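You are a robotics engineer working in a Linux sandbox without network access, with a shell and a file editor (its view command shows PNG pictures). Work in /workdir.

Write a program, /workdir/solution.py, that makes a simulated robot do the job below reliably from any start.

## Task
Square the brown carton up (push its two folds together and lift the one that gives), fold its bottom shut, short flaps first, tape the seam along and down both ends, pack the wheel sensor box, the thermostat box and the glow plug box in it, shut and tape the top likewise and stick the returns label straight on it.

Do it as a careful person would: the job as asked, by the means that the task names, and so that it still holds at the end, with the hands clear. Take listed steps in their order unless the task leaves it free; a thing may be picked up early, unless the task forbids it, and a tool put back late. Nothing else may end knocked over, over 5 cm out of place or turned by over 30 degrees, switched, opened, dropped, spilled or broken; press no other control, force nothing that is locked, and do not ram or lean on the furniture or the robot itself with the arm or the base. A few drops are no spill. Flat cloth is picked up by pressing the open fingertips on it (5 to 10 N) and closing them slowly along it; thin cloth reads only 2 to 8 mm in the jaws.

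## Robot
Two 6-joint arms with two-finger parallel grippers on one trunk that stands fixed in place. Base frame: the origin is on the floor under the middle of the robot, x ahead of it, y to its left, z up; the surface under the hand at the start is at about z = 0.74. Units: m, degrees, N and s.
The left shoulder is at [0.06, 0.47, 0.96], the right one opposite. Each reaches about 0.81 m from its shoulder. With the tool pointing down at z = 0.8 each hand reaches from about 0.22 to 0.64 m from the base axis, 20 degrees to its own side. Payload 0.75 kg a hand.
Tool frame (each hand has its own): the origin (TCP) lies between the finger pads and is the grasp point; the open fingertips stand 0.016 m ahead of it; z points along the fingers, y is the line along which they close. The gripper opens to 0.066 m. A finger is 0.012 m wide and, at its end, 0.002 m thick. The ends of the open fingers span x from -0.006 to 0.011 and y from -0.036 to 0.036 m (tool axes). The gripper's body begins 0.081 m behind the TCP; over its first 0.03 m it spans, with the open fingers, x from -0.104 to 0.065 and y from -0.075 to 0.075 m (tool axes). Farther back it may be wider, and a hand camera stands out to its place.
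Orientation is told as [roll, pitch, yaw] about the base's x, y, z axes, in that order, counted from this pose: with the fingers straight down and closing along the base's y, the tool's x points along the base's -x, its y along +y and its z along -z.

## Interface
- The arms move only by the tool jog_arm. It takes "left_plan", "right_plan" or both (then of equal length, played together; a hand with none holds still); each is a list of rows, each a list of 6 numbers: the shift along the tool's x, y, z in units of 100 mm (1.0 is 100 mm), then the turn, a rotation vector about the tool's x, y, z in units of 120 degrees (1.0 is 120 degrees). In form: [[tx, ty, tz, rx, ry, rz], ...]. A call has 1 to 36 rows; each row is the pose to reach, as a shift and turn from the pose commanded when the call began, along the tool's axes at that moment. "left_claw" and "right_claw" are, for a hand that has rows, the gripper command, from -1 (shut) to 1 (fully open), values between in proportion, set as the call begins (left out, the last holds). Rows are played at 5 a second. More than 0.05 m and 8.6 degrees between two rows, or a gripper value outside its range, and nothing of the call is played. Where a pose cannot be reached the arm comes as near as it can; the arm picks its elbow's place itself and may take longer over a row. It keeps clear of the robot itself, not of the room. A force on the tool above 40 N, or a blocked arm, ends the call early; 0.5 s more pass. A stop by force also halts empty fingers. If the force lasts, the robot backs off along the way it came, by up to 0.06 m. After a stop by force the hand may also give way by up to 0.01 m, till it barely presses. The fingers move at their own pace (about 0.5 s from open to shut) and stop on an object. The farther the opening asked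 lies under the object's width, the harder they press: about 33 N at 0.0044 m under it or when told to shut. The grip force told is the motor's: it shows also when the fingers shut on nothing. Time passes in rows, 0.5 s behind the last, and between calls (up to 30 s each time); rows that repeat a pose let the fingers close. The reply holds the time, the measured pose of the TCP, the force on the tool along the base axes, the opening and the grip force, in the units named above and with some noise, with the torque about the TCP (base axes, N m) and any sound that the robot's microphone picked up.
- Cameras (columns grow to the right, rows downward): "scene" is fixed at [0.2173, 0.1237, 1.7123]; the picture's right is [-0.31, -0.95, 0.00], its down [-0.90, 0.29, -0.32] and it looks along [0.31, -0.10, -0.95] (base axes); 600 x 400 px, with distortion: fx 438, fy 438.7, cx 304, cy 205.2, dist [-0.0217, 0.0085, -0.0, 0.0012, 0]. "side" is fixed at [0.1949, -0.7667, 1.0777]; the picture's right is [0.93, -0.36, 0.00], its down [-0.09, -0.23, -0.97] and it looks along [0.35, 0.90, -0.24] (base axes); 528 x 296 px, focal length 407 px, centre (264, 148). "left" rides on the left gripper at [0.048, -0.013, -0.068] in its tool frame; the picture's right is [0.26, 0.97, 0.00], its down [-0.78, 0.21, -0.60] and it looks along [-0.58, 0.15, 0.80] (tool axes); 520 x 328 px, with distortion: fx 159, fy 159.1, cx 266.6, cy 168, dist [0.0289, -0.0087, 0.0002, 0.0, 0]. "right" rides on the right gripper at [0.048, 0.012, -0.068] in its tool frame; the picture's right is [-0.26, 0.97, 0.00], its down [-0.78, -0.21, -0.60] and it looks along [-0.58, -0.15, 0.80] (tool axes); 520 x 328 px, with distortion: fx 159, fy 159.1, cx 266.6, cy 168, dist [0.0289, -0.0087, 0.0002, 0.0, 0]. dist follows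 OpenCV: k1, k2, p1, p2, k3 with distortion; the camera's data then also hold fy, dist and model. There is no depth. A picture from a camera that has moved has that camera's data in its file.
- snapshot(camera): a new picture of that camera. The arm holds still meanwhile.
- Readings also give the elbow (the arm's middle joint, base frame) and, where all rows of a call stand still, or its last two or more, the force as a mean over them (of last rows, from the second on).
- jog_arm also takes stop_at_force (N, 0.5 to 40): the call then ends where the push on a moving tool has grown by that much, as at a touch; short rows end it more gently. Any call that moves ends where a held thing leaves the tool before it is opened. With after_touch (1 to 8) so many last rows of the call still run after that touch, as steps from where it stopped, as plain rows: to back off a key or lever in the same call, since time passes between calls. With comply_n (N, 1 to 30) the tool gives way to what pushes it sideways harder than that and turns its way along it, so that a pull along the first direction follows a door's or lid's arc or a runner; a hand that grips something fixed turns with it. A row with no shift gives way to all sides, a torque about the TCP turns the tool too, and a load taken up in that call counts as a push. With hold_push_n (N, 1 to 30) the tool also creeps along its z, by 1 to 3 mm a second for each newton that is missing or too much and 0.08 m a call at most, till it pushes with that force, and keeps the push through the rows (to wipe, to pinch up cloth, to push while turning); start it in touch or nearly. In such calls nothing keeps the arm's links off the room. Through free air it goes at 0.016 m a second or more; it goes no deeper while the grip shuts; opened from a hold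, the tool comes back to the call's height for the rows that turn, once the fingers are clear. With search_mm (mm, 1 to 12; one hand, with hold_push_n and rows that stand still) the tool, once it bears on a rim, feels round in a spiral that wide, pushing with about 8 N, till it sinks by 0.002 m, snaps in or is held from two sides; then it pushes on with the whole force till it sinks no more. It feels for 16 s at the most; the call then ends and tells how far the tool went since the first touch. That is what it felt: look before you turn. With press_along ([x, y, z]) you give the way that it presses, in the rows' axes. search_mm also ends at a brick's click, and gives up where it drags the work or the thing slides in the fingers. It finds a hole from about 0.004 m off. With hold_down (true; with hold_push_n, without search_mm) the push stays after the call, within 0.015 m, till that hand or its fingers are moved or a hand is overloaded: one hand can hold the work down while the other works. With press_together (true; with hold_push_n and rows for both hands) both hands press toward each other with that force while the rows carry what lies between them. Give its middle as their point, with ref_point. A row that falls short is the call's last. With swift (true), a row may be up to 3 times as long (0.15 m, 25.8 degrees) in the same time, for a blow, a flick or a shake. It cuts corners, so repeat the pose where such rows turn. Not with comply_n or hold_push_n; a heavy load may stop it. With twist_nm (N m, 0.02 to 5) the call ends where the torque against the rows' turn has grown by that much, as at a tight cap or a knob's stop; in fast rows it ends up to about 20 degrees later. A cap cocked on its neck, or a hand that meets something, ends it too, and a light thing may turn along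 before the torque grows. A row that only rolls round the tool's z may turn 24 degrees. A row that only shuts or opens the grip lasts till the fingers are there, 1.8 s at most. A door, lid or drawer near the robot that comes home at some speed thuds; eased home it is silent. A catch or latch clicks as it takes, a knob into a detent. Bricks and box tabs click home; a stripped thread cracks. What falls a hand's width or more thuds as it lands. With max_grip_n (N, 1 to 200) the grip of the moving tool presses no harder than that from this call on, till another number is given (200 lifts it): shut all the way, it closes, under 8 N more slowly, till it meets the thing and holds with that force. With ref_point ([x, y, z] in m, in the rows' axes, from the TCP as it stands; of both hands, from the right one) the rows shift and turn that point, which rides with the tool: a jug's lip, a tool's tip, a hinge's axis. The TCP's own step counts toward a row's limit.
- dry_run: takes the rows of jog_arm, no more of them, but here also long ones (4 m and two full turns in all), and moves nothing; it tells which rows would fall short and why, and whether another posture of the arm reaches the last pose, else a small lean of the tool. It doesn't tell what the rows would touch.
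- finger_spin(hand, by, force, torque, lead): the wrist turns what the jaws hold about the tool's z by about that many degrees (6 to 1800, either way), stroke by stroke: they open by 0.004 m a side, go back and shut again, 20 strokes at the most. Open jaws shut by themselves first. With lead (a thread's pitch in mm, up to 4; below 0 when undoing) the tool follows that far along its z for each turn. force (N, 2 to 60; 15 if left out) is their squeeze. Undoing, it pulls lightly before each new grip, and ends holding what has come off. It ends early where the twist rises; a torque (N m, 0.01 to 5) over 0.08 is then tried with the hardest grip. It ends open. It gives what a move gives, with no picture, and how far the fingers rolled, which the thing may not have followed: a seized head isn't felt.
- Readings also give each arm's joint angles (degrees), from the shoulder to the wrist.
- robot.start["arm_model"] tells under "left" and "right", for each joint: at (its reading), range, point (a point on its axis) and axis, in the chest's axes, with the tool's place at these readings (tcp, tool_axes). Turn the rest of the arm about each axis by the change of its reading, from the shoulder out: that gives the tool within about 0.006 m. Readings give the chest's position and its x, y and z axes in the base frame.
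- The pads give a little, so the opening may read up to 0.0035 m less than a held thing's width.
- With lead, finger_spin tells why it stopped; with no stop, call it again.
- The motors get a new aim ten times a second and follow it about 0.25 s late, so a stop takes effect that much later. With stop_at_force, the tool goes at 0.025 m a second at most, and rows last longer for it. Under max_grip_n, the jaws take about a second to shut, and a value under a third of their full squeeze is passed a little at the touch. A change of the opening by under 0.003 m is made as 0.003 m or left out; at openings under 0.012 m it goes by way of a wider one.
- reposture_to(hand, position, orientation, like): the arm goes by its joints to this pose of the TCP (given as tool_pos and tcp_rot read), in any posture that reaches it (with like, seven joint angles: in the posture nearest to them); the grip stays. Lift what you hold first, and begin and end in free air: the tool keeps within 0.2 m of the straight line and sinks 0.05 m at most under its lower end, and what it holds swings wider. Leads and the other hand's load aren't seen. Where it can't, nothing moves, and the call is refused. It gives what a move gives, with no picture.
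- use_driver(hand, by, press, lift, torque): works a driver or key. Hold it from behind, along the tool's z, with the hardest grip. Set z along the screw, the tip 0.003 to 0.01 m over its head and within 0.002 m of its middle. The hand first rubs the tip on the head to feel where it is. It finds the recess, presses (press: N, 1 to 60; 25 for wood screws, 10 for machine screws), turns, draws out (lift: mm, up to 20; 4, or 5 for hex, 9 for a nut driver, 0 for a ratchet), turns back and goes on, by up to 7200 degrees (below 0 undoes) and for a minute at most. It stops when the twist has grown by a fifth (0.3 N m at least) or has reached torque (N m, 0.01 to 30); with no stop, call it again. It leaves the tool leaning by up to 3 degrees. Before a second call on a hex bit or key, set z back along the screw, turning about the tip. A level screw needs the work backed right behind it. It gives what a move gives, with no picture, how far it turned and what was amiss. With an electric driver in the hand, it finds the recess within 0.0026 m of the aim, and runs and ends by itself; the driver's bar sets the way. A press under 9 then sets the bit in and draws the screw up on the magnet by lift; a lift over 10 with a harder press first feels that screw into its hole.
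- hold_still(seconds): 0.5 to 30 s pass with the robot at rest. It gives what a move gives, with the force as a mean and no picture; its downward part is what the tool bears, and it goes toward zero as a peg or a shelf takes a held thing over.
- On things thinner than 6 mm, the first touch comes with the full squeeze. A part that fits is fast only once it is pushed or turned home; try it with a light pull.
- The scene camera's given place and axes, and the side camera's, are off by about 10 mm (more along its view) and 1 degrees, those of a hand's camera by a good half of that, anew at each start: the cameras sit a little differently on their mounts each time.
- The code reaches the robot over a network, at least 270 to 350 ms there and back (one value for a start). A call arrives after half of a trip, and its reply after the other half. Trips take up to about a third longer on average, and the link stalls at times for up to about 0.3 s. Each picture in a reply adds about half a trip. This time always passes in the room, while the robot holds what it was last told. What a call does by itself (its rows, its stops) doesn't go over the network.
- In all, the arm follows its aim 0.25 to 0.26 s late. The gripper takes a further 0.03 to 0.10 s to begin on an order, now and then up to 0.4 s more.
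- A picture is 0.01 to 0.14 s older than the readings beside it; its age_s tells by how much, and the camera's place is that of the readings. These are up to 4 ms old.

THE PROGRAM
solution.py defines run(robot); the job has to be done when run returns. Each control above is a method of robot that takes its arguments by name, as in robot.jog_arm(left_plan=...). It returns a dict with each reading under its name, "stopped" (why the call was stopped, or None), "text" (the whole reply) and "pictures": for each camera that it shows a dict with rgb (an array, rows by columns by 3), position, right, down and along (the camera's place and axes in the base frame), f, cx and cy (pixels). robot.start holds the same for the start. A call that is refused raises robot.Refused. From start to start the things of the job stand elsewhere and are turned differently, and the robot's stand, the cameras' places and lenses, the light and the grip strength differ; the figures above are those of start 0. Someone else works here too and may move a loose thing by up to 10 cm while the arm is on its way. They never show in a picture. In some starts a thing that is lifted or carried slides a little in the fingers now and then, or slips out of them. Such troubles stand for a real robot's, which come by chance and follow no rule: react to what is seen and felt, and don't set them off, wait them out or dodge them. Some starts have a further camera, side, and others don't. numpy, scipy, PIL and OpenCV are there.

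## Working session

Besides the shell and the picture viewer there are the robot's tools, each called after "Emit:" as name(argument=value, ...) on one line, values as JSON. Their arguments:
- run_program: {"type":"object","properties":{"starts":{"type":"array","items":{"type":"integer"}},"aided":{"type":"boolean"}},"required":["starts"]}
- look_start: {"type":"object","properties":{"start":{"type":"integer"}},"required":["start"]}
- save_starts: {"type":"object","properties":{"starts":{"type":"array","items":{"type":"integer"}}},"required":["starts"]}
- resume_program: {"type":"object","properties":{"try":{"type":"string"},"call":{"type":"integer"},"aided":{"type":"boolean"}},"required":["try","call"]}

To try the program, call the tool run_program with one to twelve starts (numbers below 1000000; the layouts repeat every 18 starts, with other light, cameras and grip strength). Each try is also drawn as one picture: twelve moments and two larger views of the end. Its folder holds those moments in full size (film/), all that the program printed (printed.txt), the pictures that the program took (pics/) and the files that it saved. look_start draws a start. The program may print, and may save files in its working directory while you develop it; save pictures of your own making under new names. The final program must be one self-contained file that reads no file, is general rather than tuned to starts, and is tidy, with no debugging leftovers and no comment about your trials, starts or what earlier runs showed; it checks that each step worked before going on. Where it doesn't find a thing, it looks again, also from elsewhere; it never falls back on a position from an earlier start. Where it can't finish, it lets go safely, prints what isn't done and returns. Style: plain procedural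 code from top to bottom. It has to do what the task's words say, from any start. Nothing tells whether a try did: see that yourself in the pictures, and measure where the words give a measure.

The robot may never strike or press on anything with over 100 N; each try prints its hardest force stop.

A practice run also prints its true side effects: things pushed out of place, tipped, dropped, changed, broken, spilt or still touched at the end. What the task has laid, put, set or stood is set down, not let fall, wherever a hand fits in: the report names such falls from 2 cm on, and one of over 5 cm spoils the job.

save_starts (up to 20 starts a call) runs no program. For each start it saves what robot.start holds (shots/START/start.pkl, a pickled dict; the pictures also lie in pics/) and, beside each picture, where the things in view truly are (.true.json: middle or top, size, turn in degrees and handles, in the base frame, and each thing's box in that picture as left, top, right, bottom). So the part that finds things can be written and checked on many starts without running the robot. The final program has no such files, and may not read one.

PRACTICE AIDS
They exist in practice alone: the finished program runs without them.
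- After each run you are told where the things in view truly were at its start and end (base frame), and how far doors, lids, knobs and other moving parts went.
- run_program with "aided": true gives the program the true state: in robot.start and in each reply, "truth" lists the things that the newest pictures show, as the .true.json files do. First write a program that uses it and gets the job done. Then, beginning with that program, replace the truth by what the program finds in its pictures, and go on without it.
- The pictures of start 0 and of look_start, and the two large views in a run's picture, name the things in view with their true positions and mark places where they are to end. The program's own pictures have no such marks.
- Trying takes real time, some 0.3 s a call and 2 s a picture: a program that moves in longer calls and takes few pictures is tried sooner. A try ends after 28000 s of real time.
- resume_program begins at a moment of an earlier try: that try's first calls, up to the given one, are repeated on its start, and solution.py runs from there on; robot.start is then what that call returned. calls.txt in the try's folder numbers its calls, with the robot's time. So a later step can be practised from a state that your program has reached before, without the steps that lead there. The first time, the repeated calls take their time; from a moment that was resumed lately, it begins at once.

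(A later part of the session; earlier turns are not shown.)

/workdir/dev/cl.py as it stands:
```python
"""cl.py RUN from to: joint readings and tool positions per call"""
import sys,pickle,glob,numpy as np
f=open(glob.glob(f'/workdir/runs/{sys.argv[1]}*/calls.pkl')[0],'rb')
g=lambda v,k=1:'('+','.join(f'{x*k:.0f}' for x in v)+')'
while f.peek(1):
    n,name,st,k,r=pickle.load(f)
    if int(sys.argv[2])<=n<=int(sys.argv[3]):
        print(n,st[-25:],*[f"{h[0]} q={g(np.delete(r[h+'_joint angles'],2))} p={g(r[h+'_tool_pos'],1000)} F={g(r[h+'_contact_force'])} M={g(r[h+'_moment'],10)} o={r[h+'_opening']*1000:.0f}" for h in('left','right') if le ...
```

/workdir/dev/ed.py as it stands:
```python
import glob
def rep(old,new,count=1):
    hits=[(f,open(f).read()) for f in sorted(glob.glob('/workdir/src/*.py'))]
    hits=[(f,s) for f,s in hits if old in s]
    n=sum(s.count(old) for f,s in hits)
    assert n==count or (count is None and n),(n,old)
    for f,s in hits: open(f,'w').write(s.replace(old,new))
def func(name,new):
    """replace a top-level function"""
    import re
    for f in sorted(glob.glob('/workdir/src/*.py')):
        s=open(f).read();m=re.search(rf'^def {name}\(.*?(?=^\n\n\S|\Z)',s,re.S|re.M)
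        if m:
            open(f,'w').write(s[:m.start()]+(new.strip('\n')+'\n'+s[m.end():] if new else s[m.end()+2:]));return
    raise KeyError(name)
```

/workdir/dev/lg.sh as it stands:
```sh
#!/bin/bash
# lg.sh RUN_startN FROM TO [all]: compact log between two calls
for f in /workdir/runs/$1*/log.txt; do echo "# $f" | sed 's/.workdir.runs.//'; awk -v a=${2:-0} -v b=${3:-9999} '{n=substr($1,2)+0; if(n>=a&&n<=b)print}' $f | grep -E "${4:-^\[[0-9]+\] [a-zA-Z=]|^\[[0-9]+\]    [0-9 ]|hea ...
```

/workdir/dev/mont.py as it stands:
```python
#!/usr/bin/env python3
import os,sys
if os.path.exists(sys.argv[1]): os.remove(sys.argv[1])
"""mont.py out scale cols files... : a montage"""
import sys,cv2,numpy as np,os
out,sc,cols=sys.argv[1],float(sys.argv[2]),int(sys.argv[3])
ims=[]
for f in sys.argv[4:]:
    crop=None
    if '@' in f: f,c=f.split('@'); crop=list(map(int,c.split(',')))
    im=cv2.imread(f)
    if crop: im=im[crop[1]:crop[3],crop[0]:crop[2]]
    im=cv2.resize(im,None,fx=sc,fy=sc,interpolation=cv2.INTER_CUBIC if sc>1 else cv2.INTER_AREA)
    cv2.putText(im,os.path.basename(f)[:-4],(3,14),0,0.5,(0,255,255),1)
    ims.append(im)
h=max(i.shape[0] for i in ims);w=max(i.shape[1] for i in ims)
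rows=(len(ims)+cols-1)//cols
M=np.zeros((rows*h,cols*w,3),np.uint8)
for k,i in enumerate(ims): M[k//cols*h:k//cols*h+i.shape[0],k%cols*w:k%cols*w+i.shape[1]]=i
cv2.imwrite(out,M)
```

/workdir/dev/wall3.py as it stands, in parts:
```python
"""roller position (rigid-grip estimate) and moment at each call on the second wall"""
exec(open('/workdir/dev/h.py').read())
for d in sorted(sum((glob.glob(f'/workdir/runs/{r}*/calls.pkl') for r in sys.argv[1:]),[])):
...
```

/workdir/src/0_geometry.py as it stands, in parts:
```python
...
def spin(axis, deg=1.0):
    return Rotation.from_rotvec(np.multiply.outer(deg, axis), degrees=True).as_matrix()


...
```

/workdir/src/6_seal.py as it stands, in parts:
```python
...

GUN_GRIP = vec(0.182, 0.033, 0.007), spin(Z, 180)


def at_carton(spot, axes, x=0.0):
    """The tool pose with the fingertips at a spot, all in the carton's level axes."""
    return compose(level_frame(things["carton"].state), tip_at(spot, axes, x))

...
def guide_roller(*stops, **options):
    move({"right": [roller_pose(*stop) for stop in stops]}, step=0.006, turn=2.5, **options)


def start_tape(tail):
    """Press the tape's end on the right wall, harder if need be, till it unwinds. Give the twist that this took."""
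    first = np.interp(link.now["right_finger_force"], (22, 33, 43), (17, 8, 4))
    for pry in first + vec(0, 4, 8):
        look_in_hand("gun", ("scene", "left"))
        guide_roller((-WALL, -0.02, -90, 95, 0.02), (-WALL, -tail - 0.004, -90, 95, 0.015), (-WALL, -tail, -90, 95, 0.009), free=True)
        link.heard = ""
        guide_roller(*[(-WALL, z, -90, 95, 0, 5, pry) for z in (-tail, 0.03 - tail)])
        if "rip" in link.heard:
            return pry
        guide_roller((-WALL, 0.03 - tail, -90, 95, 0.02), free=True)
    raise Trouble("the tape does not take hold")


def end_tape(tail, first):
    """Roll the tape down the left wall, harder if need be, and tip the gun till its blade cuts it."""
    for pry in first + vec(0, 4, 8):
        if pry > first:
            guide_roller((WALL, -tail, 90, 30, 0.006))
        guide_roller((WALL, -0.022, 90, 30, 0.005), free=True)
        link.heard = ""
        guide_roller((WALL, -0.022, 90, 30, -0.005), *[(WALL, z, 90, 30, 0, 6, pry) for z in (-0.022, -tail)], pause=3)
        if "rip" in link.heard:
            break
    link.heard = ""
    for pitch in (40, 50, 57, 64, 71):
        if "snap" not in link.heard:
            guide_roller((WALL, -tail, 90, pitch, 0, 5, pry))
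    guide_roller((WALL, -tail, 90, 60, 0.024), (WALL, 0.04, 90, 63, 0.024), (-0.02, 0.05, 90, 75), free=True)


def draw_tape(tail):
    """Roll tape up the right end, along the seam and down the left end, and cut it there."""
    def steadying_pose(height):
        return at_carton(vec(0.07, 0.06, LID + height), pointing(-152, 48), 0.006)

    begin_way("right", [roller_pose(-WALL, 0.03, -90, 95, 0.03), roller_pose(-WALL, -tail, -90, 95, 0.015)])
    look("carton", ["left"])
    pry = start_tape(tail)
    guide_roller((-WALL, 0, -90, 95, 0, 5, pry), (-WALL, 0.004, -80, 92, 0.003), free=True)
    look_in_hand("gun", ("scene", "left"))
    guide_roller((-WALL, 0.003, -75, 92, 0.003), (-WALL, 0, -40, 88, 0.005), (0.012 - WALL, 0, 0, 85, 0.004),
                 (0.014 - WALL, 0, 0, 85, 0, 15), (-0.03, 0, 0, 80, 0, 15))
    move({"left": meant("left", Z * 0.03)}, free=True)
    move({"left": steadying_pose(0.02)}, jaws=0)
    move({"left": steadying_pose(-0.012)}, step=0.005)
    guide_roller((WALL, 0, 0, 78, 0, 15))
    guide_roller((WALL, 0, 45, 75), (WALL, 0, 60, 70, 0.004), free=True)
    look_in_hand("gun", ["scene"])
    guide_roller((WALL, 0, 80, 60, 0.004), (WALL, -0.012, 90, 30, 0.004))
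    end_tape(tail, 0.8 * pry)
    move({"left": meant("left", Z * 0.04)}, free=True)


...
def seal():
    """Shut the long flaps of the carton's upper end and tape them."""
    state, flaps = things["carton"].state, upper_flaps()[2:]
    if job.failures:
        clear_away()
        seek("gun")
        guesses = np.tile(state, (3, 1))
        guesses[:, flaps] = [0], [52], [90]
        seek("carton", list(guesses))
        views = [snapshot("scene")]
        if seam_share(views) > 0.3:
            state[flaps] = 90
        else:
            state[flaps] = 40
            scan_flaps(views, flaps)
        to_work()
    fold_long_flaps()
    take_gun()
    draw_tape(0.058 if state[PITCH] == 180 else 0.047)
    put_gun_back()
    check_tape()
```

```bash
cd /workdir && python3 - <<'EOF'
import sys;sys.path.insert(0,'/workdir/dev')
from ed import *
func('end_tape','''
def end_tape(first):
    """Roll the tape down the left wall, harder if need be, and tip the gun till its blade cuts it."""
    for pitch, pry in zip((30, 27, 24), first + vec(0, 4, 8)):
        guide_roller((WALL, -0.019, 90, pitch, 0.005), free=True)
        link.heard = ""
        guide_roller((WALL, -0.019, 90, pitch, -0.005), *[(WALL, z, 90, pitch, 0, 6, pry) for z in (-0.019, -TAIL)])
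        guide_roller((WALL, -TAIL, 90, 36, 0, 5, pry))
        if link.heard:
            break
        guide_roller((WALL, -TAIL, 90, 38, 0.005), (WALL, -0.019, 90, 38, 0.005))
    for pitch in (43, 50, 57, 64, 71):
        if not link.heard.endswith("snap"):
            guide_roller((WALL, -TAIL, 90, pitch, 0, 5, pry))
    guide_roller((WALL, -TAIL, 90, 60, 0.024), (WALL, 0.04, 90, 63, 0.024), (-0.02, 0.05, 90, 75), free=True)
''')
rep('        if link.heard:\n','        if "rip" in link.heard:\n')
rep("end_tape(tail, 0.8 * pry)","end_tape(0.9 * pry)")
rep("draw_tape(0.058 if state[PITCH] == 180 else 0.047)","draw_tape()")
rep("def draw_tape(tail)","def draw_tape()");rep("start_tape(tail)","start_tape()",2)
rep("-tail","-TAIL",None);rep("0.03 - tail","0.03 - TAIL",None)
rep('''spin(Z, 180)


def at_carton''','''spin(Z, 180)
# How far the tape runs down each end wall: nearly to its middle, so that the two strips do not overlap.
TAIL = 0.047


def at_carton''')
EOF
grep -h "heard" runs/09[67]*/log.txt | sed 's/.*heard/heard/' | sort | uniq -c | sort -rn | head -20; dev/lg.sh 097_start233 270 284 | cut -c1-150; python3 dev/cl.py 097_start233 262 282 | cut -c1-130;dev/lg.sh 097_start229 336 356 . | cut -c1-150; python3 dev/mont.py v/a.png 1.0 3 runs/097_start233/s264_left.png runs/097_start233/s267_left.png runs/097_start229/s345_left.png
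```

```text
     58 heard: rip
     32 heard: rip, rip, rip, rip
     31 heard: snap
     31 heard: rip, rip
     27 heard: rip, rip, rip
      6 heard: snap, rip
      5 heard: snap, rip, snap, rip
      1 heard: snap, rip, snap, rip, snap, rip
      1 heard: rip, snap, rip
# 097_start233/log.txt
[272] carton s 0.80 (435,-48,792) 0 360 36 88 1/0/0/0 | true (432,-48,792) 0 360 36 88 1/0/1/1
[273] wheel sensor s FAIL (373,303,758) 10 | true-est (15,24,0) yaw -1 tilt 0
[275] wheel sensor s 0.82 (391,328,758) 9 | true-est (-3,-1,0) yaw -0 tilt 0
[278] wheel sensor ls 0.85 (391,328,758) 9 | true-est (-3,-1,0) yaw 0 tilt 0
[284] carton sl 0.77 (435,-48,792) 0 360 36 88 1/1/0/0 | true (432,-48,792) 0 360 36 88 1/0/1/1
262 x:58>travel:355>swing:181 l q=(36,10,130,-30,30,72) p=(372,305,826) F=(6,-5,-3) M=(2,1,1) o=66
265 pack:190>take_box:62 l q=(36,16,131,-42,23,85) p=(377,305,793) F=(-0,0,7) M=(2,0,-0) o=66
270 back_off:42
271 back_off:49>withdraw:347 l q=(36,7,130,-30,31,72) p=(377,304,847) F=(-0,0,-6) M=(-1,-1,-1) o=66
274 :390>travel:355>swing:181 l q=(-0,-37,134,2,79,0) p=(238,466,998) F=(6,-1,2) M=(0,-2,-0) o=66
276 x:58>travel:355>swing:181 l q=(30,9,130,-27,28,63) p=(387,332,829) F=(-4,4,1) M=(1,2,1) o=66
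279 pack:190>take_box:62 l q=(29,20,131,-42,18,80) p=(392,333,771) F=(1,-2,2) M=(2,1,1) o=66
280 :63>grip:368>set_jaws:362 l q=(29,20,131,-42,18,80) p=(391,333,770) F=(0,-0,2) M=(-0,-0,-0) o=51
281 pack:190>take_box:65 l q=(29,7,129,-24,30,60) p=(390,333,844) F=(-0,2,-7) M=(-1,-1,-0) o=51
282 :119>travel:355>swing:181 l q=(51,34,57,20,71,-3) p=(376,-19,992) F=(-9,11,-5) M=(-1,-2,0) o=51
# 097_start229/log.txt
[336] carton sl 0.75 (436,-52,792) 0 360 36 88 -1/-1/2/-2 | true (432,-55,792) 0 360 36 88 0/0/-1/1
[336] wheel sensor l 0.73 (389,-88,765) 126 | true-est (-4,-2,-0) yaw -1 tilt 0
[336] thermostat l 0.80 (482,-21,767) 124 | true-est (-3,-4,-1) yaw -2 tilt 3
[336] inside (-59,-2)/(-59,-1,-0) (55,-2)/(56,-3,-1) (-33,26)
[337] . pack:190>take_box:58>set_jaws:362 lF=(7,-8,1) o=61.9
[338] . pack:190>take_box:58>travel:355>swing:181 lF=(-16,2,0) o=61.9
[340] glow plug sl 0.79 (639,351,754) -86 | true-est (-4,-5,0) yaw 1 tilt 0
[341] . pack:190>take_box:62 lF=(-10,3,13) o=61.2
[342] . pack:190>take_box:63>grip:368>set_jaws:362 lF=(1,-0,3) o=0.0
[343] . pack:190>take_box:63>grip:371>set_jaws:362 lF=(-4,1,4) o=61.0
[343] raised at pack:190>take_box:63>grip:372
[343] == cp t343 t=884
[347] state (436,-52,792) 0 360 36 88 -1/-1/2/-2 | true (432,-55,792) 0 360 36 88 0/0/-1/1
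[347] Trouble while packing the glow plug: the left hand got no proper grip.
[348] . back_off:42
[349] . back_off:49>withdraw:347 lF=(-4,1,-4) o=61.2
[350] carton s 0.74 (436,-51,792) 0 360 35 89 -2/-1/1/-1 | true (432,-55,792) 0 360 36 88 0/0/-1/1
[350] glow plug s 0.83 (701,312,754) -88 | true-est (-3,-2,0) yaw -0 tilt 0
[351] glow plug s 0.83 (701,313,754) -88 | true-est (-3,-3,0) yaw -0 tilt 0
[352] . pack:189>spread_boxes:120>look_inside:92>set_jaws:362 lF=(8,-1,-2) o=66.0
[353] . pack:189>spread_boxes:120>look_inside:92>travel:355>swing:181 lF=(7,-8,1) o=66.0
[355] carton sl 0.73 (436,-52,792) 0 360 36 88 -1/-2/2/-2 | true (432,-55,792) 0 360 36 88 0/0/-1/1
[355] wheel sensor l 0.72 (390,-88,765) 125 | true-est (-5,-2,-0) yaw -0 tilt 0
[355] thermostat l 0.81 (483,-22,767) 123 | true-est (-4,-3,-1) yaw -1 tilt 3
[355] inside (-59,-2)/(-59,-1,-0) (55,-2)/(56,-3,-1) (-33,26)
[356] . pack:190>take_box:56>drag_box:46>approach:119>set_jaws:362 lF=(9,-12,2) o=14.9
```

View /workdir/v/a.png

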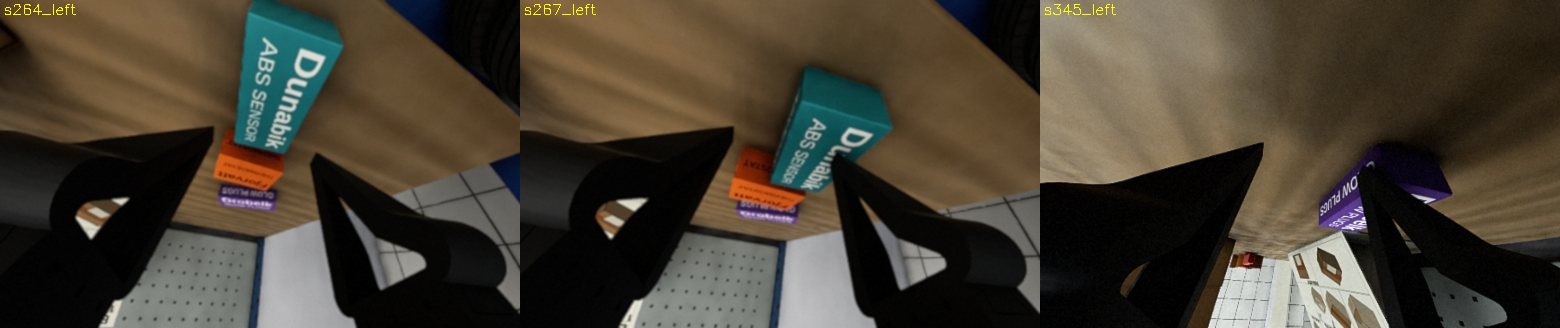

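```bash
cd /workdir && ls && wc -l src/*.py
```

```text
__pycache__
dev
old
pics
runs
shots
solution.py
src
start0
v
   87 src/0_geometry.py
   96 src/1_things.py
  412 src/2_arm.py
  225 src/3_sight.py
  166 src/4_find.py
  240 src/5_carton.py
  251 src/6_seal.py
  270 src/7_pack.py
   97 src/8_job.py
 1844 total
```

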